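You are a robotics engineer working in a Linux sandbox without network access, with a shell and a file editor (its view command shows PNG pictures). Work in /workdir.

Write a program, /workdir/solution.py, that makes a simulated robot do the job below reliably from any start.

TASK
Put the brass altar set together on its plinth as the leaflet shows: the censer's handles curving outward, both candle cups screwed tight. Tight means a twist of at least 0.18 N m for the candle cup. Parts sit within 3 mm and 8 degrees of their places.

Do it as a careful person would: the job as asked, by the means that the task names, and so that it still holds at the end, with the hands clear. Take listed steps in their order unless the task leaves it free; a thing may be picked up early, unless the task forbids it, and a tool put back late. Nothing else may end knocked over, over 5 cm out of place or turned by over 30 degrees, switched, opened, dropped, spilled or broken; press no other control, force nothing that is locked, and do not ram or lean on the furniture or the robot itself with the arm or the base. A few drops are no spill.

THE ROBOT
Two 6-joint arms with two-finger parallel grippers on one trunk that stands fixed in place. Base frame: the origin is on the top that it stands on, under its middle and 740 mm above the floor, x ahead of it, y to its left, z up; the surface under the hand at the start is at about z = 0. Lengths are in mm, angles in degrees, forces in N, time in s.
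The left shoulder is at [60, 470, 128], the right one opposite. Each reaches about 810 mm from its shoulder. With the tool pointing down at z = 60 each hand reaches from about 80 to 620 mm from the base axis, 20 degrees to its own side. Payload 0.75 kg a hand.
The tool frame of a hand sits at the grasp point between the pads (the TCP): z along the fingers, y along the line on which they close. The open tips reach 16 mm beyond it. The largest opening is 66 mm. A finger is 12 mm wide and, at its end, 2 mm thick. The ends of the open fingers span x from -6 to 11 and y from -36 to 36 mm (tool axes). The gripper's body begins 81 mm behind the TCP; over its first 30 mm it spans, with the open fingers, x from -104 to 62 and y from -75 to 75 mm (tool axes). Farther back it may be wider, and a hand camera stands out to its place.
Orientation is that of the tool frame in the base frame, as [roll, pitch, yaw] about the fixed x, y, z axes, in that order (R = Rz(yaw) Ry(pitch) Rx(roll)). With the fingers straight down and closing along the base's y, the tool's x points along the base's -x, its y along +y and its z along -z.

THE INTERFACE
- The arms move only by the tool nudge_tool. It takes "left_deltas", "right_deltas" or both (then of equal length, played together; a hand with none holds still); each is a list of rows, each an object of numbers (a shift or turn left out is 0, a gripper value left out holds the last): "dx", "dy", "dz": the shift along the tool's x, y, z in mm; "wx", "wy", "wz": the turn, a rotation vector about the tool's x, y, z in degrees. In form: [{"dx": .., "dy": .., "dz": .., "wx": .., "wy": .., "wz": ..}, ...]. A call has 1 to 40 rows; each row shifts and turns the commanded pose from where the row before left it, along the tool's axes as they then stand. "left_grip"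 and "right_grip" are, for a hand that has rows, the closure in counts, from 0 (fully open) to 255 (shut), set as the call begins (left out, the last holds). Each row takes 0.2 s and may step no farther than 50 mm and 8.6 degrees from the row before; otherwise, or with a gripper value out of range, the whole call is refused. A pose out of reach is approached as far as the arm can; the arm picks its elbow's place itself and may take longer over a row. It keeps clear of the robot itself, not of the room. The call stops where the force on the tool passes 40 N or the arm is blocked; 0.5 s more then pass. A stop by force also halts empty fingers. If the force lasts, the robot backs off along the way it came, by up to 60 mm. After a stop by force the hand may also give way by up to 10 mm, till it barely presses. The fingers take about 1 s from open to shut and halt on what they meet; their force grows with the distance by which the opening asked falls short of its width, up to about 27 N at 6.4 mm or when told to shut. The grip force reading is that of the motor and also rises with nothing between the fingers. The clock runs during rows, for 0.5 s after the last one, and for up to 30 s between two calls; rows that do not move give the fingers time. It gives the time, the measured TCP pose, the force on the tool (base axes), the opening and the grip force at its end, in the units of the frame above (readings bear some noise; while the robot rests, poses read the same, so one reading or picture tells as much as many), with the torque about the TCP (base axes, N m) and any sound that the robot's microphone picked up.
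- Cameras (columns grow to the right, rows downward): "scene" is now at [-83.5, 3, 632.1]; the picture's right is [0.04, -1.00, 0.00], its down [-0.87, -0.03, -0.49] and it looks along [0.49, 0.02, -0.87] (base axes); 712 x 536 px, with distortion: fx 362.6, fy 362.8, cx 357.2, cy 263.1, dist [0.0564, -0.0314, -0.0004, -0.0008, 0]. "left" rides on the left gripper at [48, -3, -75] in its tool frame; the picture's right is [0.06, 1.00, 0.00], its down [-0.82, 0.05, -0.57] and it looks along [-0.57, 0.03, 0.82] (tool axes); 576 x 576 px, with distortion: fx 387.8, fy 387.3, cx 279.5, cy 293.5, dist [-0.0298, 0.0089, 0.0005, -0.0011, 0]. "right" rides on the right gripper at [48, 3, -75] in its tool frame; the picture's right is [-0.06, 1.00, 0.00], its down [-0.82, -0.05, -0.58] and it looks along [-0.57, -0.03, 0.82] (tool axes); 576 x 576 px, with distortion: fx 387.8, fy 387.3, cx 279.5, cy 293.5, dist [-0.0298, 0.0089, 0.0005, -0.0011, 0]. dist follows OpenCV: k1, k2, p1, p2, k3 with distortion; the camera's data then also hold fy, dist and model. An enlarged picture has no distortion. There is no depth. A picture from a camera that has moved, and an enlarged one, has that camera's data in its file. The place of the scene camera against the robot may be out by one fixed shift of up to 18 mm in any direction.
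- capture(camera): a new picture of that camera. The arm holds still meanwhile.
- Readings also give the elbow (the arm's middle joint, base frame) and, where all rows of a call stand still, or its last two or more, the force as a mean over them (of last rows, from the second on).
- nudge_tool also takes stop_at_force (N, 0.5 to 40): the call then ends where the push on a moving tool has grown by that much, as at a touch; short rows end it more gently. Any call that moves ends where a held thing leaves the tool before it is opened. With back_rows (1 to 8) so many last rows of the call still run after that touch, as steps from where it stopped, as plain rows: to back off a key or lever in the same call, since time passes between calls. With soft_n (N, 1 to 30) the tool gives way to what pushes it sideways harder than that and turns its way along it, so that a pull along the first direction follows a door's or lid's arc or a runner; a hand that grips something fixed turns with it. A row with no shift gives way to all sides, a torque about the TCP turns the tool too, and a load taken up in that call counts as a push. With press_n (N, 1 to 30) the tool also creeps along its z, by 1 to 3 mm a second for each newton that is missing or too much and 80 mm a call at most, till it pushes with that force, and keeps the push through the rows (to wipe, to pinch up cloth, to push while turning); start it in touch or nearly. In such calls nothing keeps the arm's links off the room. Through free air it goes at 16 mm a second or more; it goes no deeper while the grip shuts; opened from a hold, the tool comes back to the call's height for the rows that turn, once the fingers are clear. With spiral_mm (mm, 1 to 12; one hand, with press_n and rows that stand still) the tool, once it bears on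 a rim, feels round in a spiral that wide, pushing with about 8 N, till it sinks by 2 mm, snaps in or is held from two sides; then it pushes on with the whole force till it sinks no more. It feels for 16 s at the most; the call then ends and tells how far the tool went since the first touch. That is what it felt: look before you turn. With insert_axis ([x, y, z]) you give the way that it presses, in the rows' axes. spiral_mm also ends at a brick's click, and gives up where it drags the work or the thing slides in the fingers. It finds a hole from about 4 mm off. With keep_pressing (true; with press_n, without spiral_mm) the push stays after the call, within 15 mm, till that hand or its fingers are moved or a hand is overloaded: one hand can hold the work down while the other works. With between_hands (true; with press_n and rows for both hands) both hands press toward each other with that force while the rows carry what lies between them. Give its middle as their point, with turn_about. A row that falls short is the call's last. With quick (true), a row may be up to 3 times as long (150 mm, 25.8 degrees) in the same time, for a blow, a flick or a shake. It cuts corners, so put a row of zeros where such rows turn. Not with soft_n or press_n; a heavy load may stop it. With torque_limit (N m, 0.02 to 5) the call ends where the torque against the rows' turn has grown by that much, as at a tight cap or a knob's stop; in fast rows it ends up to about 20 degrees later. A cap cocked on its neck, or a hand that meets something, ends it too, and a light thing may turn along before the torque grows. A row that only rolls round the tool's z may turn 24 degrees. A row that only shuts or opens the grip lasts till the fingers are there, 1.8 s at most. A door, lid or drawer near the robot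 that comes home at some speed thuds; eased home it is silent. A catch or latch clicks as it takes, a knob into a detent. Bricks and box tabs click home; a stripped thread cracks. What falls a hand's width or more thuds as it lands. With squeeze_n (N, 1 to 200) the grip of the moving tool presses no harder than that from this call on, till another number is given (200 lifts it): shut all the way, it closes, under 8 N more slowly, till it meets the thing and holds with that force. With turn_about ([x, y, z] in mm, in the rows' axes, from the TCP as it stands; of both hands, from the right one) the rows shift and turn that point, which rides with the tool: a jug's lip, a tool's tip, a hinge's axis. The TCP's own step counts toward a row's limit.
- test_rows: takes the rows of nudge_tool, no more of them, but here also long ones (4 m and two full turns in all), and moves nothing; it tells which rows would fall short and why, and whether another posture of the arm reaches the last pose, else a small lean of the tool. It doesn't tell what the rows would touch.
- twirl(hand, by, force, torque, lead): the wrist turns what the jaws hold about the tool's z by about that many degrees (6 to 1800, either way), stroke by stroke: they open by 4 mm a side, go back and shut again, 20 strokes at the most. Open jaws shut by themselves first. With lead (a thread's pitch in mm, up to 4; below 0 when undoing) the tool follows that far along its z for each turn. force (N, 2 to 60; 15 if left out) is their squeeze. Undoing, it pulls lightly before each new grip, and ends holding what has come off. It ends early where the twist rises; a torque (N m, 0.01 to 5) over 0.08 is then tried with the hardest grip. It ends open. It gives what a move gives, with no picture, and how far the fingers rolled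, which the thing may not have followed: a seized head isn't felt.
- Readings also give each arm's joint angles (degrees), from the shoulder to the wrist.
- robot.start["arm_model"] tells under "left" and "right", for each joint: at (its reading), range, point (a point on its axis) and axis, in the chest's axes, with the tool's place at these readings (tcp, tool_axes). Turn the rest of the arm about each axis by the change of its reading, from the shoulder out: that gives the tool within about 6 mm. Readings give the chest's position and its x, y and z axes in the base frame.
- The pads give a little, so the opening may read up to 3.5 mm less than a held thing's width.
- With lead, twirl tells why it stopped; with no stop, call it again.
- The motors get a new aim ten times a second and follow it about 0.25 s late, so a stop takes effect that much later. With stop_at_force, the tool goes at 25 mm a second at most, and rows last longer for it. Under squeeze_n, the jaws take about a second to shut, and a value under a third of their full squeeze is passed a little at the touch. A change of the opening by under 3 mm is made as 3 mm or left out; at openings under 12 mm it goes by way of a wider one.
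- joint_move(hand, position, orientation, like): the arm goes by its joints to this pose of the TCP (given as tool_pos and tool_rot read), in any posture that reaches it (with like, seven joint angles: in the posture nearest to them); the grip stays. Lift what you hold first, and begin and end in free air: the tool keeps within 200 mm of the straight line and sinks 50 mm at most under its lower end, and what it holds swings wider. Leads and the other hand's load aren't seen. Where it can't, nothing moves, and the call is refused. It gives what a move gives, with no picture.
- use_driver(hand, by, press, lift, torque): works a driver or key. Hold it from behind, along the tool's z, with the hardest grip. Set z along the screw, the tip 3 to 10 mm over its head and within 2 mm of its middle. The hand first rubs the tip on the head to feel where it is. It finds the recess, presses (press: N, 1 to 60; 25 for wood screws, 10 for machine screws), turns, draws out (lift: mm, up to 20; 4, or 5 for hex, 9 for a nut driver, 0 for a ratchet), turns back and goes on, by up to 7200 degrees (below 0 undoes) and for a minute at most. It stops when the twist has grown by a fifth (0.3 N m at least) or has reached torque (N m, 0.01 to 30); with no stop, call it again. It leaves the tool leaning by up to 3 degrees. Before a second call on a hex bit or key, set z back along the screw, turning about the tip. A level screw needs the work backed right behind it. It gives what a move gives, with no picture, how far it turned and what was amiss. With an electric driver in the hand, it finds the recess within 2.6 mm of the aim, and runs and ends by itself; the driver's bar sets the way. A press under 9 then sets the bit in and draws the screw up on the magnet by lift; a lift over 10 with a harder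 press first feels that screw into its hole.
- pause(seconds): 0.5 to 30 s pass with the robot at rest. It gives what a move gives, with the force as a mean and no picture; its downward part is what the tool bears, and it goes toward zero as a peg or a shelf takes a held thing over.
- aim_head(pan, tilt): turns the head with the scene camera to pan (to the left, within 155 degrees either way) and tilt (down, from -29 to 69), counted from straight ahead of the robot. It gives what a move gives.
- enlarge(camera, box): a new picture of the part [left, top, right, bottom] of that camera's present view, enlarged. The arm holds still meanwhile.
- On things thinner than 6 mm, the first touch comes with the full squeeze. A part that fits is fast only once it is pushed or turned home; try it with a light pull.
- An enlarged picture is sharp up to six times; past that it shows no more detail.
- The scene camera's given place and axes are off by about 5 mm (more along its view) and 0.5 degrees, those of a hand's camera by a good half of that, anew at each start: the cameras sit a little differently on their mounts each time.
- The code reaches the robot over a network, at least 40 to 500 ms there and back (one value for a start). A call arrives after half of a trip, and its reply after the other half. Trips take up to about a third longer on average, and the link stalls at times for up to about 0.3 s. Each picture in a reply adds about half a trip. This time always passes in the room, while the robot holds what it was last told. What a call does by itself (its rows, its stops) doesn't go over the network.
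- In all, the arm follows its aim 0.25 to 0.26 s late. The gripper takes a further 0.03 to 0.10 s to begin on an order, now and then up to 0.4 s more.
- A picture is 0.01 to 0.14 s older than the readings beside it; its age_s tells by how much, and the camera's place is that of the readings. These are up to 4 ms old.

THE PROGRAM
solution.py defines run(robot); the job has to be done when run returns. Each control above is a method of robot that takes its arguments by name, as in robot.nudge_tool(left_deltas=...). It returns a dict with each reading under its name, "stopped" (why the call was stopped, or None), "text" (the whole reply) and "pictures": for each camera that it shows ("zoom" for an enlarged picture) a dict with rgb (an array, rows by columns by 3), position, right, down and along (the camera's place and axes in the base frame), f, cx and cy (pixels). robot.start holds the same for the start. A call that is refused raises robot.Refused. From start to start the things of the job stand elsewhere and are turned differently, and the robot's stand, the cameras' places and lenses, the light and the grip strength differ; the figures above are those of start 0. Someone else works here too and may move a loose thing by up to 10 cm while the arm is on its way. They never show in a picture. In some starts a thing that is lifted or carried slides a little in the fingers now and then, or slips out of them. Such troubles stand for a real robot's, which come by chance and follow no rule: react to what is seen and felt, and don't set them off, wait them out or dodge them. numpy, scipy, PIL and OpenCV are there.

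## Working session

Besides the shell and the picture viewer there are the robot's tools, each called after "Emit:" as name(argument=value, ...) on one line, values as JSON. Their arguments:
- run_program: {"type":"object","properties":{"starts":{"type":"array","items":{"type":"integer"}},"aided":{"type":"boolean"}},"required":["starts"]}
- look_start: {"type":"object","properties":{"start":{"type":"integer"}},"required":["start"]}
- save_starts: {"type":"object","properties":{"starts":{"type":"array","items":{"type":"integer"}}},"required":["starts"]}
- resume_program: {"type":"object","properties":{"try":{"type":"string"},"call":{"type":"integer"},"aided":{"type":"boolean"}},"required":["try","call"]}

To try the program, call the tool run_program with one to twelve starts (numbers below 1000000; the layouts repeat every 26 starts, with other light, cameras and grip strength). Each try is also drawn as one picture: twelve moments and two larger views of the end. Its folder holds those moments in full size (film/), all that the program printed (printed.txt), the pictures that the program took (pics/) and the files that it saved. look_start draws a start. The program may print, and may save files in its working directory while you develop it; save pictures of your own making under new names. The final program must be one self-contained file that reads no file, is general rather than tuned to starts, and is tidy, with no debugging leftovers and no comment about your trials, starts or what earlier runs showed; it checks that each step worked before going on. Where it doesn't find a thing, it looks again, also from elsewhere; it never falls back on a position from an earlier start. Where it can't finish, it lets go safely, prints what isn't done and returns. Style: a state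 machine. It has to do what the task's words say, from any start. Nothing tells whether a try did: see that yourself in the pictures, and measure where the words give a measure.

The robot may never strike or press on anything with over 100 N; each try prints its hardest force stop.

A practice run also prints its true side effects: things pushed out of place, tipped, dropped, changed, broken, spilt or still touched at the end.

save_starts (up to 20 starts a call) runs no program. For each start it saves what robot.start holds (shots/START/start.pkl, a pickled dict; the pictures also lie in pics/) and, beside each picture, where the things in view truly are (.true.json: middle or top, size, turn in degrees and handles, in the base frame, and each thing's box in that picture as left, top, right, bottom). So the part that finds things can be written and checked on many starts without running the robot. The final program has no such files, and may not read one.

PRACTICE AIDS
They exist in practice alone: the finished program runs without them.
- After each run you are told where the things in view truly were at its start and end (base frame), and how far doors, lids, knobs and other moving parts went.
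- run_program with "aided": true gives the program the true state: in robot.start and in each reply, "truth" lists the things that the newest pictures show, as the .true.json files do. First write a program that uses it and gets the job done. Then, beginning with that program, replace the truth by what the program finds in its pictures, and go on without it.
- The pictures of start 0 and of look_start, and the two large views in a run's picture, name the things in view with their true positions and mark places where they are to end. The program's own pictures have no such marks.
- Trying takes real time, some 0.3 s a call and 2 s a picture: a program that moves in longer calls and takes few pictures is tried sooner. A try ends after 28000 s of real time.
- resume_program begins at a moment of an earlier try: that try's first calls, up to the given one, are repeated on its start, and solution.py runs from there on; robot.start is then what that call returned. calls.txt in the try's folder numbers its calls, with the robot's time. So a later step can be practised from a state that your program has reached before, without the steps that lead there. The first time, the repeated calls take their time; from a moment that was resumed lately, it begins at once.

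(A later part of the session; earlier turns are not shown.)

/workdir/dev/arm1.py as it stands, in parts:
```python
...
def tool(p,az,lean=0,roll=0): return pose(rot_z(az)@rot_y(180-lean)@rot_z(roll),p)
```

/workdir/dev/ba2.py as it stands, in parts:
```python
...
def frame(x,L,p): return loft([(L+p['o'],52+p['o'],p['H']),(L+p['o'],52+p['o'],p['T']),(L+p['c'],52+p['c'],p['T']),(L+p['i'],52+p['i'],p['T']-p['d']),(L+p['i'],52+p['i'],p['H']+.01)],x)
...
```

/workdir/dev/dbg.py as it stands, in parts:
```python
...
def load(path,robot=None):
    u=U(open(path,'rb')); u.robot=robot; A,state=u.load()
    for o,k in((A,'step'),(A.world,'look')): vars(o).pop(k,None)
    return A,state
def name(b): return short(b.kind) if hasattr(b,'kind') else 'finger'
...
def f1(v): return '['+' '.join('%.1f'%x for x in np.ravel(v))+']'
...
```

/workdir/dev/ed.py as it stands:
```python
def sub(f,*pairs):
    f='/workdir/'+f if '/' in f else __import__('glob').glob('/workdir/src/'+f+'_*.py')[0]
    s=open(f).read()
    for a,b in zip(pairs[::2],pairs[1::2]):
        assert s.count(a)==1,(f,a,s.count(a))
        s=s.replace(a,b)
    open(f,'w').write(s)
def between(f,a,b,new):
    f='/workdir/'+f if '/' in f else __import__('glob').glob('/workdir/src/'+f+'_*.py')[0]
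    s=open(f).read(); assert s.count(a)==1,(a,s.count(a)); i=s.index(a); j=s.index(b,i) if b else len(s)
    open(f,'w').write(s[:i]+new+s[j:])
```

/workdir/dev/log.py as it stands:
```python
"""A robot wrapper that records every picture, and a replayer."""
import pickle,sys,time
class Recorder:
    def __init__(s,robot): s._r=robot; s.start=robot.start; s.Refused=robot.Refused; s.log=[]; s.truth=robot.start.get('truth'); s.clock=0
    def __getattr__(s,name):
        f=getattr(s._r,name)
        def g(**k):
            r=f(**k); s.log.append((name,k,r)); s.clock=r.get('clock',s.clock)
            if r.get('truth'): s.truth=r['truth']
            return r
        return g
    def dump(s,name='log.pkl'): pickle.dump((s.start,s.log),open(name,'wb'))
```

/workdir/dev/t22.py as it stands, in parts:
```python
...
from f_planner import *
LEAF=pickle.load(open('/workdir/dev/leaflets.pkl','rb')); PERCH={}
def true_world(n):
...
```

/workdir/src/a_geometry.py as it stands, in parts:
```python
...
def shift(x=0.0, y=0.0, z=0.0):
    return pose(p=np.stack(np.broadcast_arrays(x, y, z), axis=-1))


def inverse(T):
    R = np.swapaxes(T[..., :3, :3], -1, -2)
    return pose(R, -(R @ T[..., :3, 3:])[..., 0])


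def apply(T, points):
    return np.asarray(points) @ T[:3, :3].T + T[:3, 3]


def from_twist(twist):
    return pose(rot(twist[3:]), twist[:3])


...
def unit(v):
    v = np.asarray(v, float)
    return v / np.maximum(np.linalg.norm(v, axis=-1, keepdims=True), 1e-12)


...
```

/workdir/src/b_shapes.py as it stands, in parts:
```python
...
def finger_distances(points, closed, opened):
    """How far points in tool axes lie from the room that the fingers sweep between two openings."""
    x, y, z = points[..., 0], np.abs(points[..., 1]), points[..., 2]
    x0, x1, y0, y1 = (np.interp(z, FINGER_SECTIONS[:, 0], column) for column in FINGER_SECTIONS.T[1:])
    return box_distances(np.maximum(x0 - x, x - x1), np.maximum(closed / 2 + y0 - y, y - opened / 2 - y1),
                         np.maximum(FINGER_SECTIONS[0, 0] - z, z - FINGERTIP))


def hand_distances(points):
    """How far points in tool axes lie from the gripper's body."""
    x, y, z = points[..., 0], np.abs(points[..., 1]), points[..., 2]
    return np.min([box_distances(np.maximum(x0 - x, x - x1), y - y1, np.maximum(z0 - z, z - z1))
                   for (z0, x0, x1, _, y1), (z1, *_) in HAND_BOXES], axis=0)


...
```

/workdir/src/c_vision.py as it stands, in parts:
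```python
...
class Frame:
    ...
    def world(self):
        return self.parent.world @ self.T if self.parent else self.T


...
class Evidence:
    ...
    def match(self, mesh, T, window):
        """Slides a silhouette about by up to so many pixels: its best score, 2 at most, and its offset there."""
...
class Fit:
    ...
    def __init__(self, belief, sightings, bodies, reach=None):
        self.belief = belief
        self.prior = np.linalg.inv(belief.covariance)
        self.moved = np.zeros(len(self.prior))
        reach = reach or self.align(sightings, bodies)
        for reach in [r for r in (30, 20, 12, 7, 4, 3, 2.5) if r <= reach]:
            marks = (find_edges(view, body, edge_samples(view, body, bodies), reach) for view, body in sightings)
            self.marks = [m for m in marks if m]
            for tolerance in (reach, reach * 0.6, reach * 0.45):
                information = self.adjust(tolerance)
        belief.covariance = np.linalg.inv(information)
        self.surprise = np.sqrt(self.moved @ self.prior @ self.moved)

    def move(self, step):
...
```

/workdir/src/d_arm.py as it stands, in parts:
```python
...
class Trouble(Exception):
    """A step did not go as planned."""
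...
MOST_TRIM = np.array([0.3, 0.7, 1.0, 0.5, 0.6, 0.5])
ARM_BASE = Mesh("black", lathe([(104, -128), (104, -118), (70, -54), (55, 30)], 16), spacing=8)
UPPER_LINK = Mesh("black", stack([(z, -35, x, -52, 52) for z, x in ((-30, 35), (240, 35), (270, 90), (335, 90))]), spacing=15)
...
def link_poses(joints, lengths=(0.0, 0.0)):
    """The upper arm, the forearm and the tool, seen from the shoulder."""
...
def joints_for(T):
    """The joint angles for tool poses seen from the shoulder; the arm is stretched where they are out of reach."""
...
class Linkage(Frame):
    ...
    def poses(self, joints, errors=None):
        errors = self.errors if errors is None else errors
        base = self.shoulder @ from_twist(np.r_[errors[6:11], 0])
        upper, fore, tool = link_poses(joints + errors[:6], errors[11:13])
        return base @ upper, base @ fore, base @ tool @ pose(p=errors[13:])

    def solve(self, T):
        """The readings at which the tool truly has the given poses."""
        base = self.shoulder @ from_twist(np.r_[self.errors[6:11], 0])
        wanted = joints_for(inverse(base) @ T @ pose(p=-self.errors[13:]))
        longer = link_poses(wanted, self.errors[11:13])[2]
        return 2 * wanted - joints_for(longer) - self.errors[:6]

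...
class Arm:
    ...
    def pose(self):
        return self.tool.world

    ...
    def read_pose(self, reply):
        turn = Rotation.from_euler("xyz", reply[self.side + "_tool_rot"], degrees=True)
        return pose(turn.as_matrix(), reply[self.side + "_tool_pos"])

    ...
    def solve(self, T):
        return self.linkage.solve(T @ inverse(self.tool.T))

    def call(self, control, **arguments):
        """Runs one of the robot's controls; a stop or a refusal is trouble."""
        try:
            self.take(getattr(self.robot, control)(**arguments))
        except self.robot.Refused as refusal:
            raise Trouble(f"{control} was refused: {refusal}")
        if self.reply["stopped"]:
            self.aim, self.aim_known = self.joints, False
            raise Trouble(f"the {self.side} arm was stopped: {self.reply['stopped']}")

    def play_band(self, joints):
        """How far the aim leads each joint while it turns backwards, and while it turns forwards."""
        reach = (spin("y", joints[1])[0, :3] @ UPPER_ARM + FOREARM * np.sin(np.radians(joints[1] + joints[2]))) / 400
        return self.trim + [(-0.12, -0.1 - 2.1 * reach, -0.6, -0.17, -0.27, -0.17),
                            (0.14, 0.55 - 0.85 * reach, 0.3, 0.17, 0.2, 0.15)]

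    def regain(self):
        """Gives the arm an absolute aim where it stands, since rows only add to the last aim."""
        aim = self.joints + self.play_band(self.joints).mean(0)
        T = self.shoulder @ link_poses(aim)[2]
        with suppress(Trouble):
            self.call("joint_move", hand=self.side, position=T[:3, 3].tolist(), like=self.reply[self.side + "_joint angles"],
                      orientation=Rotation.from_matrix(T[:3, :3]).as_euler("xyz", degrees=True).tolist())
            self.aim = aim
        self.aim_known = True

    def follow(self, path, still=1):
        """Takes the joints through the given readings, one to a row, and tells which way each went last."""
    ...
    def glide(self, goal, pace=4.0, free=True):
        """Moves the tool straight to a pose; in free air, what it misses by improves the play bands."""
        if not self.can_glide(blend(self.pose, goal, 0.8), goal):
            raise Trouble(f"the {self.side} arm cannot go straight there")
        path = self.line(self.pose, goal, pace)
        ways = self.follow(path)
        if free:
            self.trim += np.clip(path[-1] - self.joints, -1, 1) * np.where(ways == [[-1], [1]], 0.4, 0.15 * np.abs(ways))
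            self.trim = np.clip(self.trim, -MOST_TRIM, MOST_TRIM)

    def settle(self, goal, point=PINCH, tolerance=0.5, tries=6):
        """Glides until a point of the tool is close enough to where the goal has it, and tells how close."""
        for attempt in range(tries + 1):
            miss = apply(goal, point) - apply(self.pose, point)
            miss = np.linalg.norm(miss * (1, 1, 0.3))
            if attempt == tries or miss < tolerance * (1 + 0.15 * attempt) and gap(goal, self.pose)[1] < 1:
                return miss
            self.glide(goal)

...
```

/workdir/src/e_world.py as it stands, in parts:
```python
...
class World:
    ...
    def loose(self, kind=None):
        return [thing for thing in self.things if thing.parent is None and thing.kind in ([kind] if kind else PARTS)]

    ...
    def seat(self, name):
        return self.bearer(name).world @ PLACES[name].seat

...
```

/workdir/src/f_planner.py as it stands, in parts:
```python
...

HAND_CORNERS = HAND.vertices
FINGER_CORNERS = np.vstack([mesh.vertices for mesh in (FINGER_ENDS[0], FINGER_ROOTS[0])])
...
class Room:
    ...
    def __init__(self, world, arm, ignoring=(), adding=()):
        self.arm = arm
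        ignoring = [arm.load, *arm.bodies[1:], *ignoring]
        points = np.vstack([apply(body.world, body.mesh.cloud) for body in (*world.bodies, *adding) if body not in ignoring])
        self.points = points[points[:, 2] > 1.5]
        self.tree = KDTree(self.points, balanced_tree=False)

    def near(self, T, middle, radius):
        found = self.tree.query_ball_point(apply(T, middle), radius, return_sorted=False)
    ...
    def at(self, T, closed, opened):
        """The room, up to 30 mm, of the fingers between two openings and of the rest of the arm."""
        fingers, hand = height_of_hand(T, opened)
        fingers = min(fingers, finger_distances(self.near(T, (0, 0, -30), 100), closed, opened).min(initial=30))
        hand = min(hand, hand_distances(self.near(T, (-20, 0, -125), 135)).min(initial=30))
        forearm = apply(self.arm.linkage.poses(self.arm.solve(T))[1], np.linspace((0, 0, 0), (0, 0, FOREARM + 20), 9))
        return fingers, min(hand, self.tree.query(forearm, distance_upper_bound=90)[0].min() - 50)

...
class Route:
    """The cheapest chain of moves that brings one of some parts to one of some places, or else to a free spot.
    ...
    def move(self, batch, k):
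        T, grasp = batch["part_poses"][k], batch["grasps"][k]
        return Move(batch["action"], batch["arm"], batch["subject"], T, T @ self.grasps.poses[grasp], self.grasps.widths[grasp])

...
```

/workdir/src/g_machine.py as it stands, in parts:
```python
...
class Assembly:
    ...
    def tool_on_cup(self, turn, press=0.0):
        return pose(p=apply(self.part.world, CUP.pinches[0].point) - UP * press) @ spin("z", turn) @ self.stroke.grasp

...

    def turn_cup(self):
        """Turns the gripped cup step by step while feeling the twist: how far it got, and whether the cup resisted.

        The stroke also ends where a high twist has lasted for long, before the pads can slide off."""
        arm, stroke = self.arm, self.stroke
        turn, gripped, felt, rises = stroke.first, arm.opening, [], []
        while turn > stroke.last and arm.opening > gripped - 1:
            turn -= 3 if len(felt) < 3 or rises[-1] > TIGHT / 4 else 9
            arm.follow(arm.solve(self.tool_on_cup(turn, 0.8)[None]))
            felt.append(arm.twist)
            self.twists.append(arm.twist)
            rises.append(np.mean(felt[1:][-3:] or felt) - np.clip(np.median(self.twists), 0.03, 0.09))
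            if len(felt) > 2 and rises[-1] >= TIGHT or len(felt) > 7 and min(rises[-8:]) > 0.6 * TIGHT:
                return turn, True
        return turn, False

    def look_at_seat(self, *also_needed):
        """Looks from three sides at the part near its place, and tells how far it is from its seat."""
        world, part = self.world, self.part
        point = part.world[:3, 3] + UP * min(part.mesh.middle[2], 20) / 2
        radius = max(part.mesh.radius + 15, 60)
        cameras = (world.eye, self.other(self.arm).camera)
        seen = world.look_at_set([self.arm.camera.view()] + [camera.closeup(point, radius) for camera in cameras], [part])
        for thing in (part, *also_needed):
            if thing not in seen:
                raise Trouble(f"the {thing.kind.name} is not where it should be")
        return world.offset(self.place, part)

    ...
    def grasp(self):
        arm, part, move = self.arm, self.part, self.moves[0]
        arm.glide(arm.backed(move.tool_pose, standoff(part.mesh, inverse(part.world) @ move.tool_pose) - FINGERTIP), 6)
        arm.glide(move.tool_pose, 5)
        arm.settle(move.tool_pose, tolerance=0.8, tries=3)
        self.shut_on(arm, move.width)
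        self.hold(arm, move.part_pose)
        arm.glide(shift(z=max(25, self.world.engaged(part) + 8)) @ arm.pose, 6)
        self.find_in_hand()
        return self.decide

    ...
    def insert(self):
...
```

```bash
cd /workdir && cat > dev/t50.py <<'E'
from dbg import *
rows=[]
for run in sorted(glob.glob('/workdir/runs/01[789]*')):
    if not os.path.exists(run+'/log.pkl'): continue
    L=pickle.load(open(run+'/log.pkl','rb')); A,_=load(sorted(glob.glob(run+'/snap/*'))[0])
    for i,(n,k,r) in enumerate(L):
        if n!='nudge_tool': continue
        side='left' if 'left_deltas' in k else 'right'; arm=A.world.arms[side=='right']
        msg=[l for l in r['text'].split('\n') if 'out of reach' in l]
        T=arm.read_pose(r); j=joints_for(inverse(arm.shoulder)@T); reach=np.hypot(*(T[:2,3]-arm.shoulder[:2,3]))
        if msg or reach<185:
            up=arm.shoulder@link_poses(j)[0]
            db=hand_distances(apply(inverse(T)@arm.shoulder,ARM_BASE.cloud)).min(); du=hand_distances(apply(inverse(T)@up,UPPER_LINK.cloud)).min()
            df=finger_distances(apply(inverse(T)@arm.shoulder,ARM_BASE.cloud),*[r[side+'_opening']]*2).min()
            if msg or min(db,du,df)<32: print(run[-11:],i,side[0],'reach %.0f z %.0f'%(reach,T[2,3]),j.round(),'base %.0f upper %.0f fing %.0f'%(db,du,df),msg[0].split('(')[-1][:75] if msg else '')
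E
python dev/t50.py | cut -c1-190 | head -70
```

```text
/017_start1 358 l reach 507 z 223 [ -54.   22.   78.  -58.   80. -126.] base 322 upper 209 fing 410 row 1: the arm can't take that pose from this posture; short by 0.0 mm and 
/017_start1 465 r reach 442 z 315 [108.   2.  93. -66.  78. -16.] base 325 upper 225 fing 358 row 2: the arm would meet the robot's body; short by 6.0 mm and 0.0 degrees
/018_start1 823 l reach 170 z 69 [-47. -38. 156.  14.  52. -43.] base 30 upper 45 fing 53 
/018_start1 824 l reach 169 z 68 [-47. -38. 156.  14.  52. -43.] base 30 upper 44 fing 55 
/018_start1 828 l reach 172 z 53 [-47. -35. 158.  15.  47. -45.] base 30 upper 45 fing 54 
/018_start1 829 l reach 178 z 31 [-46. -29. 160.  17.  39. -46.] base 31 upper 52 fing 53 row 5: the arm would meet the robot's body; short by 3.0 mm and 0.0 degrees
/018_start1 830 l reach 176 z 30 [-45. -29. 160.  17.  39. -45.] base 30 upper 51 fing 52 
/018_start1 831 l reach 174 z 29 [-45. -29. 160.  17.  40. -46.] base 28 upper 50 fing 51 
/018_start1 832 l reach 171 z 28 [-46. -29. 160.  17.  40. -46.] base 26 upper 48 fing 49 
/018_start1 833 l reach 170 z 28 [-45. -29. 160.  17.  40. -45.] base 26 upper 47 fing 49 
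/018_start1 834 l reach 168 z 60 [-46. -35. 156.  15.  52. -43.] base 31 upper 46 fing 57 
019_start44 91 l reach 144 z 58 [  3. -26. 150.   1.  64.   4.] base 32 upper 48 fing 43 
019_start44 924 l reach 149 z 64 [-78. -17. 144.  -5.  72. -60.] base 43 upper 67 fing 30 
019_start44 929 l reach 145 z 50 [-79. -15. 146.  -6.  68. -60.] base 36 upper 59 fing 28 
019_start44 930 l reach 142 z 42 [-79. -15. 147.  -6.  66. -60.] base 32 upper 55 fing 23 row 3: the arm would meet the robot's body; short by 5.0 mm and 0.0 degrees
019_start44 931 l reach 141 z 45 [-79. -15. 147.  -6.  67. -60.] base 33 upper 55 fing 23 row 6: the arm would meet the robot's body; short by 3.0 mm and 0.0 degrees
019_start44 932 l reach 140 z 50 [-79. -15. 146.  -6.  69. -60.] base 34 upper 56 fing 25 row 6: the arm would meet the robot's body; short by 4.0 mm and 0.0 degrees
019_start44 943 l reach 143 z 49 [-80. -15. 146.  -6.  68. 118.] base 35 upper 57 fing 27 
019_start44 944 l reach 143 z 49 [-80. -15. 146.  -6.  68. 118.] base 35 upper 57 fing 27 row 1: the arm would meet the robot's body; short by 5.0 mm and 0.0 degrees
019_start44 955 l reach 144 z 47 [-79. -15. 146.  -6.  67. -60.] base 35 upper 58 fing 26 
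019_start44 956 l reach 142 z 42 [-79. -15. 147.  -6.  66. -60.] base 32 upper 54 fing 22 row 2: the arm would meet the robot's body; short by 4.0 mm and 0.0 degrees
019_start44 957 l reach 141 z 46 [-79. -15. 146.  -6.  68. -60.] base 33 upper 56 fing 23 row 5: the arm would meet the robot's body; short by 3.0 mm and 0.0 degrees
019_start44 958 l reach 140 z 49 [-79. -15. 146.  -6.  69. -60.] base 34 upper 57 fing 24 row 6: the arm would meet the robot's body; short by 4.0 mm and 0.0 degrees
019_start44 969 l reach 145 z 38 [-58.   5. 139. -17.  79. 143.] base 63 upper 89 fing 24 
019_start44 970 l reach 134 z 23 [-59.   6. 142. -18.  74. 144.] base 46 upper 76 fing 6 row 5: the arm would meet the robot's body; short by 5.0 mm and 0.0 degrees
019_start44 971 l reach 135 z 23 [-59.   6. 142. -18.  74. 144.] base 46 upper 76 fing 7 
019_start44 972 l reach 133 z 23 [-59.   6. 143. -19.  74. 144.] base 44 upper 75 fing 6 
019_start44 973 l reach 139 z 22 [-59.   6. 142. -19.  74. 144.] base 49 upper 80 fing 11 
019_start44 974 l reach 140 z 22 [-59.   6. 142. -19.  74. 144.] base 50 upper 81 fing 18 
019_start44 975 l reach 143 z 50 [-60.   1. 140. -18.  80. 141.] base 59 upper 82 fing 32 
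```

```bash
cd /workdir && sed -n '/^\[96[0-9] /,/^\[130[0-9] /p' runs/019_start44/trace.txt | grep -v "^      push" | cut -c1-140 | head -100
```

```text
[960 1834s 2188r] survey 
   look 126 s1.0 plinth:86 foot:57 bowl:93 lid:84 handle:100 handle:90 dish:100 dish:80 NOT foot stand stem stem cup
   found cup q0.82 [76.3 343.3 12.9] tilt 76
[965 1844s 2196r] choose 
[965 1844s 2198r] reach take:l46 set :l44 take:l36 seat:l40 second cup
   look 127 s2.3 cup:98/83 
[969 1855s 2204r] grasp 
      shut 25.7 of 26.6 force 32.4
   look 128 s4.8 cup:87 
[977 1868s 2213r] decide 
[977 1868s 2213r] set_down set :l44 take:l36 seat:l40 second cup
   look 129 s0.6 cup:97 
   look 130 s2.1 cup:93 
[987 1894s 2238r] choose 
[987 1894s 2238r] reach take:l36 seat:l40 second cup
   look 131 s2.3 cup:87/89 
[993 1910s 2249r] grasp 
      shut 25.7 of 26.6 force 32.7
   look 132 s1.7 cup:100 
[999 1922s 2256r] decide 
[999 1922s 2256r] carry seat:l36 second cup
[1000 1932s 2265r] align 
   look 133 s7.2 cup:-/-/92 plinth:92/89/- foot:-/95/- bowl:100/91/- lid:93/-/98 handle:80/-/100 stem:-/88/100 dish:100/92/100 NOT stand
      offset [-3.3 -1.7 16.6 2.6 3.6 0.0]
   look 134 s3.0 cup:-/-/96 plinth:88/84/- foot:-/93/- bowl:95/100/14 lid:78/-/98 stem:-/94/100 dish:100/91/98 NOT stand handle handle
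      offset [-1.8 -0.6 14.6 0.4 0.4 0.0]
[1018 1955s 2294r] insert 
   look 135 s3.5 cup:-/-/92 plinth:86/79/- foot:-/84/- bowl:100/100/30 lid:70/-/98 stem:-/94/100 dish:100/86/100 NOT stand handle handle
      offset [-0.5 -2.7 8.3 -0.4 0.1 0.0]
[1026 1966s 2318r] align 
   look 136 s3.4 cup:100/-/97 plinth:88/86/- foot:100/95/- bowl:77/100/33 lid:93/-/97 handle:100/-/100 stem:-/83/100 dish:98/90/95 NOT stand
      offset [-2.0 -5.0 17.3 -0.2 -0.2 -0.0]
[1035 1977s 2331r] insert 
   look 137 s2.9 cup:85/-/96 plinth:90/82/- foot:-/93/- bowl:100/100/0 lid:83/-/98 stem:-/94/100 dish:100/87/100 NOT stand handle handle
      offset [-0.2 -1.7 12.4 0.4 0.2 -0.0]
[1042 1986s 2343r] align 
   look 138 s3.7 cup:100/-/94 plinth:89/87/- foot:-/95/- bowl:91/100/100 lid:77/-/98 handle:85/-/100 stem:-/84/100 dish:100/90/100 NOT stand
      offset [-0.7 -3.9 20.3 -0.4 -0.2 -0.0]
   look 139 s3.0 cup:87/-/90 plinth:91/81/- foot:-/95/- bowl:100/100/33 lid:78/-/98 stem:-/75/100 dish:100/85/96 NOT stand handle handle
      offset [0.5 0.4 14.0 0.7 0.3 0.0]
[1057 2005s 2367r] insert 
   look 140 s1.8 cup:100/-/90 plinth:88/82/- foot:-/95/- bowl:100/100/16 lid:86/-/96 stem:-/95/100 dish:100/84/96 NOT stand handle handle
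      offset [-0.4 -2.6 13.0 0.1 -0.3 -0.0]
[1063 2012s 2377r] align 
   look 141 s4.3 cup:100/-/97 plinth:87/84/- foot:-/92/- bowl:90/100/100 lid:94/-/97 handle:100/-/100 stem:-/78/100 dish:100/89/97 NOT stand
      offset [-0.9 -5.8 20.4 -0.7 -0.6 -0.0]
   look 142 s2.9 cup:-/-/87 plinth:89/83/- foot:-/94/- bowl:91/100/25 lid:87/0/96 stem:-/80/100 dish:100/85/94 NOT stand handle handle
      offset [-1.0 -1.3 15.2 -0.0 0.1 0.0]
[1079 2032s 2403r] insert 
   look 143 s3.2 cup:-/-/95 plinth:90/78/- foot:-/91/- bowl:100/100/26 lid:86/57/98 stem:-/83/100 dish:100/82/100 NOT stand handle handle
      offset [-0.8 -3.0 8.4 -0.5 0.4 0.0]
[1089 2046s 2426r] align 
   look 144 s3.4 cup:100/-/97 plinth:88/90/- foot:-/92/- bowl:95/100/40 lid:88/55/97 stem:-/90/100 dish:100/85/98 NOT stand handle handle
      offset [-1.1 -6.0 16.9 -1.0 0.1 0.0]
[1098 2058s 2440r] insert 
   look 145 s2.6 cup:-/-/96 plinth:88/76/- foot:-/82/- bowl:95/100/26 lid:62/86/98 stem:-/64/100 dish:100/77/100 NOT stand handle handle
      offset [0.7 -3.1 8.4 -0.7 0.0 0.0]
[1110 2074s 2475r] align 
   look 146 s2.3 cup:100/-/100 plinth:91/90/- foot:-/96/- bowl:95/100/33 lid:75/82/98 stem:-/75/100 dish:100/77/100 NOT stand handle handle
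      offset [0.7 -5.6 17.4 -1.0 -0.0 0.0]
[1119 2086s 2491r] insert 
   look 147 s2.4 cup:-/-/96 plinth:92/82/- foot:-/95/- bowl:91/100/33 lid:50/90/96 stem:-/77/66 dish:100/77/98 NOT stand handle handle
      offset [-0.5 -2.0 8.2 -0.5 0.2 0.0]
[1128 2098s 2521r] align 
   look 148 s2.2 cup:100/-/100 plinth:91/100/- foot:-/95/- bowl:89/100/20 lid:83/84/97 stem:-/88/66 dish:100/87/98 NOT stand handle handle
      offset [-1.2 -4.1 17.7 -0.7 0.2 -0.0]
[1131 2098s 2527r] choose 
[1131 2098s 2527r] decide 
[1131 2098s 2527r] carry seat:l36 second cup
[1133 2114s 2543r] align 
   look 149 s4.4 cup:100/100/94 plinth:86/97/- foot:-/97/- bowl:97/88/66 lid:92/100/100 handle:100/93/75 stem:-/94/100 dish:100/95/97 NOT st
      offset [-2.5 0.8 21.6 -1.0 3.1 0.0]
   look 150 s3.0 cup:100/100/86 plinth:86/89/- foot:-/92/- bowl:100/96/14 lid:100/100/97 handle:100/98/83 stem:-/90/100 dish:100/93/95 NOT s
      offset [-1.8 2.1 17.3 0.3 0.6 0.0]
[1151 2140s 2579r] insert 
   look 151 s2.0 cup:100/94/97 plinth:85/85/- foot:-/95/- bowl:95/95/25 lid:90/91/98 handle:0/98/- stem:-/90/66 dish:100/95/97 NOT stand han
      offset [-0.5 2.6 10.2 0.5 0.0 0.0]
[1162 2156s 2600r] align 
   look 152 s2.7 cup:100/100/85 plinth:86/97/- foot:100/92/- stand:61/-/- bowl:97/96/20 lid:96/91/98 handle:75/97/60 stem:-/90/66 dish:100/9
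      offset [-1.0 6.5 19.3 1.0 -0.0 0.0]
   look 153 s2.4 cup:100/100/87 plinth:84/89/- foot:-/97/- stand:75/-/- bowl:97/96/16 lid:100/96/98 handle:100/98/66 stem:-/93/100 dish:100/
      offset [-1.0 3.0 18.0 0.5 -0.2 -0.0]
   look 154 s1.7 cup:100/100/84 plinth:85/92/- foot:-/95/- stand:66/-/- bowl:100/96/14 lid:92/93/98 handle:100/98/80 stem:-/95/50 dish:97/98
      offset [-0.4 1.9 17.5 0.5 0.1 0.0]
[1189 2190s 2646r] insert 
   look 155 s1.3 cup:100/100/85 plinth:84/87/- foot:-/95/- bowl:90/97/10 lid:100/91/98 handle:100/98/- stem:-/92/100 dish:97/96/95 NOT stand
      offset [-0.4 2.5 13.5 0.4 0.3 0.0]
[1197 2201s 2661r] align 
   look 156 s2.1 cup:100/100/88 plinth:85/91/- foot:-/92/- stand:72/-/- bowl:94/93/25 lid:88/94/96 handle:100/98/50 stem:-/94/100 dish:97/95
      offset [-0.8 5.3 20.9 0.9 0.5 0.0]
   look 157 s1.8 cup:100/100/97 plinth:85/92/- foot:-/95/- stand:66/-/- bowl:94/96/0 lid:96/96/98 handle:100/98/66 stem:-/95/66 dish:100/96/
      offset [-0.4 1.0 16.2 0.2 0.3 0.0]
[1215 2224s 2691r] insert 
   look 158 s2.2 cup:-/100/79 plinth:84/86/- foot:-/88/- bowl:85/97/22 lid:-/91/95 handle:0/100/- stem:-/85/100 dish:100/94/100 NOT stand ha
      offset [-1.0 1.3 6.6 0.1 -0.1 -0.0]
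[1228 2242s 2722r] align 
   look 159 s2.7 cup:100/100/93 plinth:84/91/- foot:50/95/- bowl:94/100/20 lid:82/96/98 handle:100/98/75 stem:-/90/66 dish:98/95/91 NOT stan
      offset [-3.4 4.2 18.8 0.7 0.5 0.0]
   look 160 s1.7 cup:100/100/91 plinth:84/92/- foot:-/90/- stand:58/-/- bowl:94/100/0 lid:96/96/97 handle:100/98/100 stem:-/94/66 dish:100/9
      offset [0.2 2.1 15.8 0.2 0.1 0.0]
```

```bash
cd /workdir && cat > dev/t51.py <<'E'
from dbg import *
run='/workdir/runs/'+sys.argv[1]; a,b=map(int,sys.argv[2:4])
L=pickle.load(open(run+'/log.pkl','rb'))
f=[s for s in sorted(glob.glob(run+'/snap/*')) if int(os.path.basename(s)[:4])>=a][0]; A,_=load(f); a=int(os.path.basename(f)[:4]); arm=A.arm; s=arm.side
print('joints',f1(arm.joints),'trim',arm.trim.round(2).tolist(),'band',arm.play_band(arm.joints).round(2).tolist())
C=link_poses(arm.aim)[2]; last=arm.joints; part=A.part; p=part.T[:3,3] if arm.load else PINCH; seat=A.world.seat(A.place)
g=lambda v:' '.join('%5.2f'%x for x in v)
for i in range(a,b):
    n,k,r=L[i]
    if s+'_deltas' not in k: continue
    for row in k[s+'_deltas']: C=C@from_twist(np.array([row.get(x,0) for x in('dx','dy','dz','wx','wy','wz')]))
    j=joints_for(inverse(arm.shoulder)@arm.read_pose(r)); T=arm.linkage.poses(j)[2]@arm.tool.T
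    print(i,len(k[s+'_deltas']),'lead',g((joints_for(C)-j)[[0,1,2,4]]),'| moved',g((j-last)[[0,1,2,4]]),'| at',f1(apply(inverse(seat)@T,p)),'F',f1(r[s+'_force']),'REACH' if 'reach' in r['text'] else ''); last=j
E
python dev/t51.py 019_start44 1042 1090
```

```text
joints [-55.0 7.8 97.8 35.8 84.3 64.9] trim [[-0.28, -0.44, 1.0, 0.37, -0.6, -0.5], [-0.29, -0.17, 1.0, 0.41, -0.6, -0.5]] band [[-0.4, -2.58, 0.4, 0.2, -0.87, -0.67], [-0.15, -0.44, 1.3, 0.58, -0.4, -0.35]]
1045 3 lead -0.05 -2.31  1.87 -0.95 | moved  0.04 -0.55  0.87 -0.68 | at [-1.0 1.4 18.3] F [7.9 -11.5 0.5] 
1046 3 lead -0.11 -0.37  1.74 -0.76 | moved  0.10  0.22  0.12 -0.18 | at [-0.9 1.2 15.9] F [-0.5 -0.6 3.7] 
1047 2 lead -0.16 -0.70  1.71 -0.76 | moved  0.05  0.36  0.03  0.48 | at [0.3 -0.6 13.8] F [-2.5 2.6 0.8] 
1051 2 lead -0.52 -2.39  2.04 -1.04 | moved -0.13 -0.23  0.02 -0.51 | at [-1.2 1.3 15.3] F [7.4 -11.1 1.6] 
1052 3 lead -0.42 -0.48  1.68 -0.83 | moved -0.13  0.16  0.36 -0.21 | at [-1.7 0.7 13.5] F [-0.6 0.5 3.4] 
1053 2 lead -0.42 -2.12  1.70 -0.53 | moved -0.00 -0.42 -0.01  0.18 | at [-0.0 0.7 15.5] F [7.9 -10.5 0.6] 
1054 2 lead -0.40 -0.46  1.62 -0.96 | moved -0.02  0.42  0.07 -0.05 | at [-0.1 0.7 12.7] F [-2.2 1.9 1.6] 
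1055 2 lead -0.37 -2.47  1.67 -1.03 | moved -0.01  0.04 -0.04  0.08 | at [-0.4 0.5 12.9] F [3.4 -5.7 -2.5] 
1056 2 lead -0.32 -2.47  1.65 -0.98 | moved -0.01 -0.05  0.01 -0.05 | at [-0.6 0.6 13.2] F [1.9 -3.5 -4.5] 
1057 3 lead -0.34 -2.43  2.11 -1.03 | moved  0.03 -0.03  0.04 -0.53 | at [-1.8 2.0 12.8] F [7.4 -12.0 1.1] 
1058 3 lead -0.30 -2.45  2.16 -1.20 | moved -0.16 -0.09  0.17 -0.09 | at [-1.7 2.1 13.0] F [6.8 -11.0 1.1] 
1062 2 lead -0.27 -2.25  0.91 -0.31 | moved -0.04 -0.33 -0.88  0.34 | at [-3.6 4.2 19.6] F [-0.4 0.0 -8.1] 
1066 3 lead -0.15 -2.26  1.74 -0.84 | moved  0.20 -0.60  1.07 -0.67 | at [-0.8 2.0 16.8] F [6.4 -12.0 0.7] 
1067 2 lead -0.23 -0.57  1.66 -0.75 | moved  0.07  0.29  0.08 -0.06 | at [-0.2 2.0 14.1] F [-1.9 2.5 1.0] 
1068 2 lead -0.44 -2.52  1.68 -0.44 | moved -0.06 -0.00 -0.02  0.13 | at [-0.3 1.7 14.7] F [6.7 -6.4 -4.4] 
1069 2 lead -0.48 -2.49  1.65 -0.88 | moved  0.03 -0.09  0.03 -0.03 | at [-0.0 1.6 14.8] F [3.0 -7.5 -2.0] 
1073 2 lead -0.43 -2.39  2.00 -0.97 | moved -0.05 -0.11  0.04 -0.38 | at [-0.8 2.9 15.2] F [6.9 -11.9 -0.2] 
1074 3 lead -0.44 -0.55  1.85 -0.90 | moved -0.00  0.11  0.15 -0.08 | at [-0.8 2.5 13.9] F [1.3 -0.5 3.3] 
1075 2 lead -0.36 -2.40  1.72 -0.95 | moved -0.09 -0.09  0.13  0.03 | at [-0.7 2.0 14.4] F [6.5 -9.4 -0.5] 
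1076 2 lead -0.16 -0.42  1.56 -0.69 | moved  0.10 -0.04  0.15 -0.23 | at [-0.3 2.1 13.2] F [2.2 -2.5 4.2] 
1077 2 lead -0.22 -0.65  1.56 -0.90 | moved  0.03  0.26  0.01  0.71 | at [1.7 -0.2 11.9] F [-4.9 6.6 -2.3] 
1078 2 lead -0.44 -2.43  1.58 -0.93 | moved -0.03 -0.18 -0.03 -0.47 | at [-0.4 1.1 13.4] F [5.3 -7.5 -0.5] 
1079 3 lead -0.37 -2.33  1.91 -1.04 | moved -0.09 -0.06  0.10 -0.39 | at [-0.5 2.6 12.9] F [8.3 -10.1 1.2] 
1080 3 lead -0.33 -2.29  1.88 -0.87 | moved -0.02 -0.03  0.23 -0.41 | at [-0.4 3.3 11.6] F [6.7 -10.9 1.9] 
1081 3 lead -0.14 -0.64  1.96 -0.92 | moved  0.02  0.17  0.14 -0.21 | at [-0.8 3.2 9.9] F [0.8 -2.6 4.9] 
1082 3 lead -0.11 -2.52  2.01 -0.90 | moved -0.02  0.03  0.26 -0.38 | at [-1.1 3.5 8.5] F [5.6 -8.5 -1.3] 
1083 4 lead -0.26 -2.43  2.10 -0.96 | moved  0.18 -0.09  0.06 -0.14 | at [-2.0 2.5 8.8] F [6.1 -7.9 -0.6] 
1084 4 lead -0.55 -2.32  1.92 -0.79 | moved -0.03 -0.08  0.19 -0.19 | at [-1.8 2.4 8.4] F [7.4 -10.1 0.4] 
1088 3 lead -0.50 -2.37  0.89 -0.30 | moved -0.05 -0.35 -1.13  0.65 | at [-3.4 4.7 16.2] F [0.8 1.2 -7.8] 
```

```bash
cd /workdir && cat > dev/t52.py <<'E'
# inserts that took several attempts: offsets after each insert
import sys,re,glob
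for run in sorted(sum((glob.glob('/workdir/runs/'+p+'*') for p in sys.argv[1:]),[])):
    cur=None; out=[]; st=''
    for l in open(run+'/trace.txt'):
        m=re.match(r'\[(\d+) .*?\] (\w+) ?(.*)',l)
        if m:
            st=m[2]
            if st=='carry': cur=[m[1]+' '+m[3]]; out.append(cur)
        elif 'offset' in l and st=='insert': cur.append('('+','.join(l.split('[')[1].split()[:3])+')')
    for c in out:
        if 2<len(c)<9: print(run[-11:],*c)
E
python dev/t52.py 018 019 | cut -c1-200; python - <<'E'
import pickle
L=pickle.load(open('/workdir/runs/019_start44/log.pkl','rb')); print(L[930][2].keys()); print(L[930][2]['text'][:600])
E
```

```text
/018_start0 756 seat:r50 first cup (-0.4,-1.0,7.9) (0.5,-0.7,8.2) (1.8,-1.5,8.4) (-1.4,0.1,1.4)
/018_start5 877 seat:l71 second cup (-3.5,0.3,5.4) (-0.6,-0.5,7.6) (0.1,0.2,6.9) (0.2,0.4,6.8) (-0.5,0.9,1.2)
019_start28 117 seat:r11 first foot (-0.1,0.5,4.0) (0.6,-0.6,0.9)
019_start30 885 seat:r31 first cup (0.9,0.1,4.8) (0.9,-0.5,0.8)
019_start37 246 seat:l1 first handle (-4.0,-0.5,16.6) (-0.2,0.8,0.5)
019_start37 560 seat:r39 first cup (0.2,-0.2,7.0) (0.5,-0.2,7.2) (0.5,-0.3,7.0) (2.5,0.3,8.0) (-0.9,-0.3,1.1)
019_start42 262 seat:l10 first handle (-4.5,-1.8,16.4) (0.7,-0.5,0.1)
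019_start44 999 seat:l36 second cup (-0.5,-2.7,8.3) (-0.2,-1.7,12.4) (-0.4,-2.6,13.0) (-0.8,-3.0,8.4) (0.7,-3.1,8.4) (-0.5,-2.0,8.2)
019_start44 1131 seat:l36 second cup (-0.5,2.6,10.2) (-0.4,2.5,13.5) (-1.0,1.3,6.6) (-0.2,1.2,6.8) (-0.7,1.5,6.8) (0.1,0.0,1.1)
019_start46 556 seat:r41 first cup (0.5,-0.4,6.6) (-0.1,-0.5,1.1)
dict_keys(['stopped', 'text', 'clock', 'left_tool_pos', 'left_tool_rot', 'left_force', 'left_torque', 'left_opening', 'left_grasp_force', 'left_joint angles', 'left_elbow', 'left hand out of reach, approached as far as the arm can', 'right_tool_pos', 'right_tool_rot', 'right_force', 'right_torque', 'right_opening', 'right_grasp_force', 'right_joint angles', 'right_elbow', "left joints allow a turn about the tool's z of", 'chest position', 'chest axes', 'head pan, tilt', 'stops so far'])
clock: 1767.3
left_tool_pos: [69.5, 328.1, 42.1]
left_tool_rot: [166.0, -12.8, 166.5]
left_force: [1.3, -0.3, 6.8]
left_torque: [0.34, 0.01, -0.06]
left_opening: 40.9
left_grasp_force: 0.0
left_joint angles: [78.6, -14.7, 0.0, 147.1, 5.9, 65.9, 60.2]
left_elbow: [56.0, 487.9, 432.9]
left hand out of reach, approached as far as the arm can: row 3 (row 3: the arm would meet the robot's body; short by 5.0 mm and 0.0 degrees)
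right_tool_pos: [290.1, -470.3, 274.4]
right_tool_rot: [178.5, 12.7, -101.0]
right_force: [4.8, -0.3, 0.9]
right_torque: [-0.09, -0.17, -0.06]
right_opening: 40.9
right_grasp
```

```bash
cd /workdir && for r in 018_start0 018_start3 019_start30 019_start37 019_start42 019_start44 019_start46; do grep -B0 "twist\|stroke\|leave_cup" runs/$r/trace.txt | grep -v "^\[.*screw" | awk '/stroke/{print $0} /twist/{a=b;b=c;c=$0} /leave_cup/{print substr(b,length(b)-60>0?length(b)-60:1); print c}' | cut -c1-130; done
```

```text
      stroke left lean 0 480 240
wist 5 4 7 8 7 5 9 6 4 5 10 9 9 8 2 5 1 9 3 7 6 9 9 8 6 6 9 7
      twist 8 10 5 8 6 7 4 3 12 6 2 1 8 8 5 6 6 8 10 6 4 8 14 24 24 32
      stroke right lean 20 480 350
      stroke right lean 30 490 340
      stroke right lean 30 490 340
      stroke right lean 30 490 340
      stroke right lean 30 490 340
      stroke right lean 30 490 340
      stroke right lean 20 470 350
      twist -1
      twist 1 -3 11 14 29 33
      stroke right lean 20 470 350
      twist 10 8 12 2 2 -6 -1 -1 -1 -1 5 4 8 5 10 6 2 6
      twist 6 10 18 26 25
      stroke left lean 0 490 250
     twist 5 5 6 2 8 9 3 9 6 7 4 3 6 7 4 5 5 8 7 9 10 13 14 8
      twist 5 10 17 21 24 25 25
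      stroke left lean 0 490 250
 3 3 5 7 9 5 6 3 8 10 5 9 4 7 8 8 11 4 9 6 10 6 7 15 21 27 26
      twist 29 27 22 19 16 6 -5 33 39 43
      stroke right lean 30 470 350
      twist 4 4 -5 5 11 5 2 12 11 9 3 9 10 9 9 20 21 19 21 29
      twist 35 46 33
      stroke right lean 10 520 300
      twist 2 5 5 8 3 6 1 5 6 2 3 4 6 2 9 12 24 24 31
      twist 33 45 50
      stroke left lean 0 490 250
      twist 30 36 27
      twist 49 43 37
      stroke right lean 0 560 320
      twist 15 16 18 16 13 12 1 27 25 31
      twist 34 42 48
      stroke left lean 0 480 240
      twist 15 19 17 10 10 5 27 30 33
      twist 37 40 37
      stroke right lean 10 500 330
      twist 6 5 5 3 8 -1 8 8 2 5 10 13 17 22 19 27 23
      twist 13 6 2 36 37
      stroke left lean 0 480 240
      twist 22 27 32
      twist 38 43 45
      stroke right lean 20 480 340
      twist 9 6 11 18 16 24 29 34
      twist 35 39 31
      stroke left lean 0 490 250
      twist 24 22 13 12 2 32
      twist 32 34 35
```

```bash
cd /workdir && cat > /tmp/e.py <<'E'
import sys; sys.path.insert(0,'/workdir/dev')
from ed import *
sub('c','''        belief.covariance = np.linalg.inv(information)
        self.surprise = np.sqrt(self.moved @ self.prior @ self.moved)
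''','''
        # A correction that is far larger than expected may be a mistake, so later pictures are left free to undo it.
        self.surprise = np.sqrt(self.moved @ self.prior @ self.moved)
        suspicion = 0.5 - 8 / max(self.surprise, 4) ** 2
        belief.covariance = np.linalg.inv(information) + suspicion * np.outer(self.moved, self.moved)
''')
sub('d','''        if self.reply["stopped"]:
            self.aim, self.aim_known = self.joints, False
            raise''','''        if self.reply["stopped"] or "out of reach" in self.reply["text"]:
            self.aim_known = False
        if self.reply["stopped"]:
            raise''','''        aim = self.joints + self.play_band(self.joints).mean(0)
        T = self.shoulder @ link_poses(aim)[2]
''','''        self.aim, aim = self.joints, self.joints + self.play_band(self.joints).mean(0)
        T = self.shoulder @ link_poses(aim)[2]
''','''            self.aim = aim
        self.aim_known = True
''','''            self.aim, self.aim_known = aim, True
''','''        if free:
            self.trim''','''        if free and self.aim_known:
            self.trim''','''    def settle(self''','''    def creep(self, goal):
        """Glides along the fingers to a pose, at last in small steps; tells whether it got there without touching down."""
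        self.glide(goal @ shift(z=-8), 5)
        unloaded = self.reply[self.side + "_force"][2]
        for back in (6, 4, 2, 0):
            self.glide(goal @ shift(z=-back), free=False)
            if self.reply[self.side + "_force"][2] > max(unloaded, 3) + TOUCH:
                self.glide(shift(z=1) @ self.pose, free=False)
                return False
        return True

    def settle(self''','''ARM_BASE = ''','''TOUCH = 9.0
ARM_BASE = ''')
sub('g','''        arm.glide(move.tool_pose, 5)
        arm.settle(move.tool_pose, tolerance=0.8, tries=3)
''','''        if arm.creep(move.tool_pose):
            arm.settle(move.tool_pose, tolerance=0.8, tries=3)
        if gap(arm.pose, move.tool_pose)[0] > 8:
            raise Trouble(f"the hand does not get to the {part.kind.name}")
''')
between('g','''    def turn_cup(self):''','''    def look_at_seat''','''    def turn_cup(self):
        """Turns the gripped cup step by step while feeling the twist: how far it got, and whether the cup resisted.

        The hand leans lightly on the cup, which keeps the foot in its frame. The stroke also ends where the twist
        is very high or has been high for long, before the pads can slide off."""
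        arm, stroke = self.arm, self.stroke
        turn, gripped, felt = stroke.first, arm.opening, []
        press = (self.tool_on_cup(turn) - arm.pose)[2, 3] + 2
        while turn > stroke.last and arm.opening > gripped - 1:
            turn -= 3 if len(felt) < 3 or np.mean(felt[-3:]) > TIGHT / 4 else 9
            arm.follow(arm.solve(self.tool_on_cup(turn, press)[None]))
            self.twists.append(arm.twist)
            felt.append(arm.twist - np.clip(np.median(self.twists), 0.03, 0.09))
            means = np.convolve([0, 0] + felt, np.ones(3) / 3)[2:-2]
            if felt[-1] > 1.4 * TIGHT or means[-1] >= TIGHT or len(felt) > 8 and means[-8:].min() > 0.6 * TIGHT:
                return turn, True
        return turn, False

''')
sub('f','''        self.tree = KDTree(self.points, balanced_tree=False)
''','''        self.tree = KDTree(self.points, balanced_tree=False)
        self.base = apply(arm.shoulder, ARM_BASE.sparse)
''','''        forearm = apply(''','''        hand = min(hand, hand_distances(apply(inverse(T), self.base)).min() - SHY_OF_BASE)
        forearm = apply(''','''HAND_CORNERS = ''','''# The robot itself keeps a hand this far from its arm's base.
SHY_OF_BASE = 23.0
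HAND_CORNERS = ''')
E
python /tmp/e.py; python - <<'E'
import numpy as np
print(np.convolve([0,0]+[1,2,3,4],np.ones(3)/3)[2:-2])
E
sed -n '/^\[30[0-9] /,/^\[44[0-9] /p' runs/019_start42/trace.txt | grep -v "^      push\|choose\|\] survey" | cut -c1-130 | head -90
```

```text
[0.33333333 1.         2.         3.        ]
[305 469s 435r] release 
   look 55 s3.8 handle:87/87/96 plinth:93/89/53 foot:63/90/89 stand:-/83/71 bowl:87/97/86 lid:98/94/96 
      offset [-0.4 -0.1 0.6 -0.4 3.4 -0.2]
   forget handle [679.7 -278.3 5.8]
[310 475s 445r] search 
   look 56 s2.0 plinth:72 foot:78 foot:62 bowl:95 lid:100 handle:92 NOT stand
   found handle q0.86 [679.6 -278.3 5.8] tilt 90
   forget handle [679.6 -278.3 5.8]
[317 492s 458r] search 
   found handle q0.87 [674.0 -276.9 5.8] tilt 90
   look 57 s1.5 plinth:74 foot:77 foot:62 bowl:89 lid:100 handle:100 NOT stand
[322 499s 466r] reach take:r31 set :r30 take:l0 offe:l60 rece:r33 seat:r30 second handle
   look 58 s2.2 handle:94/94 
   forget handle [680.0 -278.8 5.7]
[326 508s 473r] search 
   found handle q0.88 [681.4 -277.8 5.8] tilt 90
   look 59 s1.0 plinth:73 foot:69 foot:54 bowl:80 lid:100 handle:92 NOT stand
   forget handle [681.4 -277.8 5.8]
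[332 520s 483r] search 
   found handle q0.82 [675.3 -279.2 5.8] tilt 90
   look 60 s0.8 plinth:79 foot:81 foot:76 bowl:89 lid:100 handle:92 NOT stand
[337 526s 492r] reach take:r31 set :r30 take:l0 offe:l60 rece:r33 seat:r30 second handle
   look 61 s2.2 handle:95/90 
   forget handle [680.1 -279.0 5.7]
[341 535s 500r] search 
   found handle q0.88 [679.6 -278.4 5.8] tilt 90
   look 62 s0.6 plinth:74 foot:81 foot:72 bowl:89 lid:100 handle:84 NOT stand
   forget handle [679.6 -278.4 5.8]
[349 556s 515r] search 
   found handle q0.88 [679.6 -278.5 5.8] tilt 90
   look 63 s0.6 plinth:71 foot:81 foot:72 bowl:89 lid:100 handle:92 NOT stand
   forget handle [679.6 -278.5 5.8]
[356 571s 528r] search 
   found handle q0.88 [679.6 -278.5 5.8] tilt 90
   look 64 s0.5 plinth:75 foot:77 foot:72 bowl:84 lid:100 handle:100 NOT stand
   forget handle [679.6 -278.5 5.8]
[363 586s 540r] search 
   found handle q0.88 [679.8 -278.5 5.8] tilt 90
   look 65 s0.5 plinth:71 foot:77 foot:77 bowl:89 lid:100 handle:92 NOT stand
   forget handle [679.8 -278.5 5.8]
[370 601s 552r] search 
   found handle q0.87 [679.8 -278.5 5.8] tilt 90
   look 66 s0.6 plinth:71 foot:81 foot:72 bowl:89 lid:100 handle:100 NOT stand
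   forget handle [679.8 -278.5 5.8]
[377 616s 563r] search 
   found handle q0.86 [679.9 -278.6 5.8] tilt 90
   look 67 s0.4 plinth:73 foot:81 foot:60 bowl:89 lid:100 handle:100 NOT stand
   forget handle [679.9 -278.6 5.8]
[384 631s 575r] search 
   found handle q0.91 [681.1 -275.1 5.8] tilt 90
   look 68 s0.4 plinth:72 foot:72 foot:60 bowl:89 lid:100 handle:92 NOT stand
   forget handle [681.1 -275.1 5.8]
[391 646s 587r] search 
   look 69 s0.6 plinth:76 foot:73 foot:66 bowl:89 lid:95 handle:100 NOT stand
   found handle q0.87 [679.9 -278.5 5.8] tilt 90
   forget handle [679.9 -278.5 5.8]
[396 651s 594r] search 
   found handle q0.87 [678.7 -279.1 5.8] tilt 90
   look 70 s0.5 plinth:76 foot:73 foot:63 bowl:85 lid:95 handle:84 NOT stand
   forget handle [678.7 -279.1 5.8]
[401 659s 602r] search 
   found handle q0.84 [681.1 -277.9 5.8] tilt 90
   look 71 s0.4 plinth:75 foot:86 foot:65 bowl:78 lid:100 handle:100 NOT stand
   forget handle [681.1 -277.9 5.8]
[406 665s 610r] search 
   found handle q0.82 [677.7 -279.5 5.8] tilt 90
   look 72 s0.4 plinth:78 foot:70 foot:65 bowl:100 lid:95 handle:85 NOT stand
[411 671s 618r] reach take:r31 set :r30 take:l0 offe:l60 rece:r33 seat:r30 second handle
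   look 73 s1.5 handle:97/95 
[415 680s 624r] grasp 
      shut 11.7 of 10.8 force 27.0
   look 74 s2.5 handle:95 
[420 688s 630r] decide 
[420 688s 632r] set_down set :r31 take:l0 offe:l60 rece:r33 seat:r30 second handle
   look 75 s0.7 handle:95 
   look 76 s1.3 handle:84 
[432 716s 656r] reach take:l0 offe:l60 rece:r33 seat:r30 second handle
   look 77 s1.6 handle:93/75 
[438 733s 667r] grasp 
      shut 10.9 of 11.5 force 26.7
   look 78 s2.0 handle:84 
[445 743s 674r] decide 
```

```bash
cd /workdir && python - <<'E'
import pickle
s=pickle.load(open('/workdir/shots/0/start.pkl','rb')); m=s['arm_model']['right']; print(m['range'], m['at'])
E
cat > dev/t53.py <<'E'
# how far outward the far handles could be and still have a way to a free spot
from t22 import *
for n in map(int,sys.argv[1:]):
    w=true_world(n); out=[]
    for part in w.loose():
        arm=min(w.arms,key=lambda a:np.linalg.norm(part.middle-a.shoulder[:3,3])); d=(part.middle-arm.shoulder[:3,3])*(1,1,0)
        if np.linalg.norm(d)<560: continue
        T=part.T; best=None
        for k in range(0,61,10):
            part.T=pose(p=unit(d)*k)@T; R=Route(w,[part],[])
            if not R.moves: break
            best=k
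        part.T=T; out.append('%s %.0f +%s'%(part.kind.name[-4:],np.linalg.norm(d),best))
    if out: print(n,' | '.join(out),flush=True)
E
(python dev/t53.py $(seq 0 12) > /tmp/a.txt &  python dev/t53.py $(seq 13 25) > /tmp/b.txt; wait); cat /tmp/a.txt /tmp/b.txt
```

```text
[[-175.0, 175.0], [-104.0, 70.0], [0.0, 0.0], [2.0, 178.0], [-175.0, 175.0], [-105.0, 126.0], [-175.0, 175.0]] [55.45, 36.95, 0.0, 36.76, 0.07, 107.24, 55.36]
0 ndle 591 +60
2 ndle 597 +60 | ndle 640 +60
3 ndle 596 +60
4 ndle 567 +60 | dish 661 +60
5 ndle 630 +60
11 ndle 604 +60 | foot 580 +60
14 foot 604 +60
15  lid 594 +60 | ndle 564 +60 | stem 601 +60
16 ndle 636 +10
17 ndle 575 +60 | stem 619 +60
20 ndle 565 +60
21 stem 581 +60
22 ndle 583 +60
23 ndle 569 +60
24  cup 608 +50
25 stem 600 +60
```

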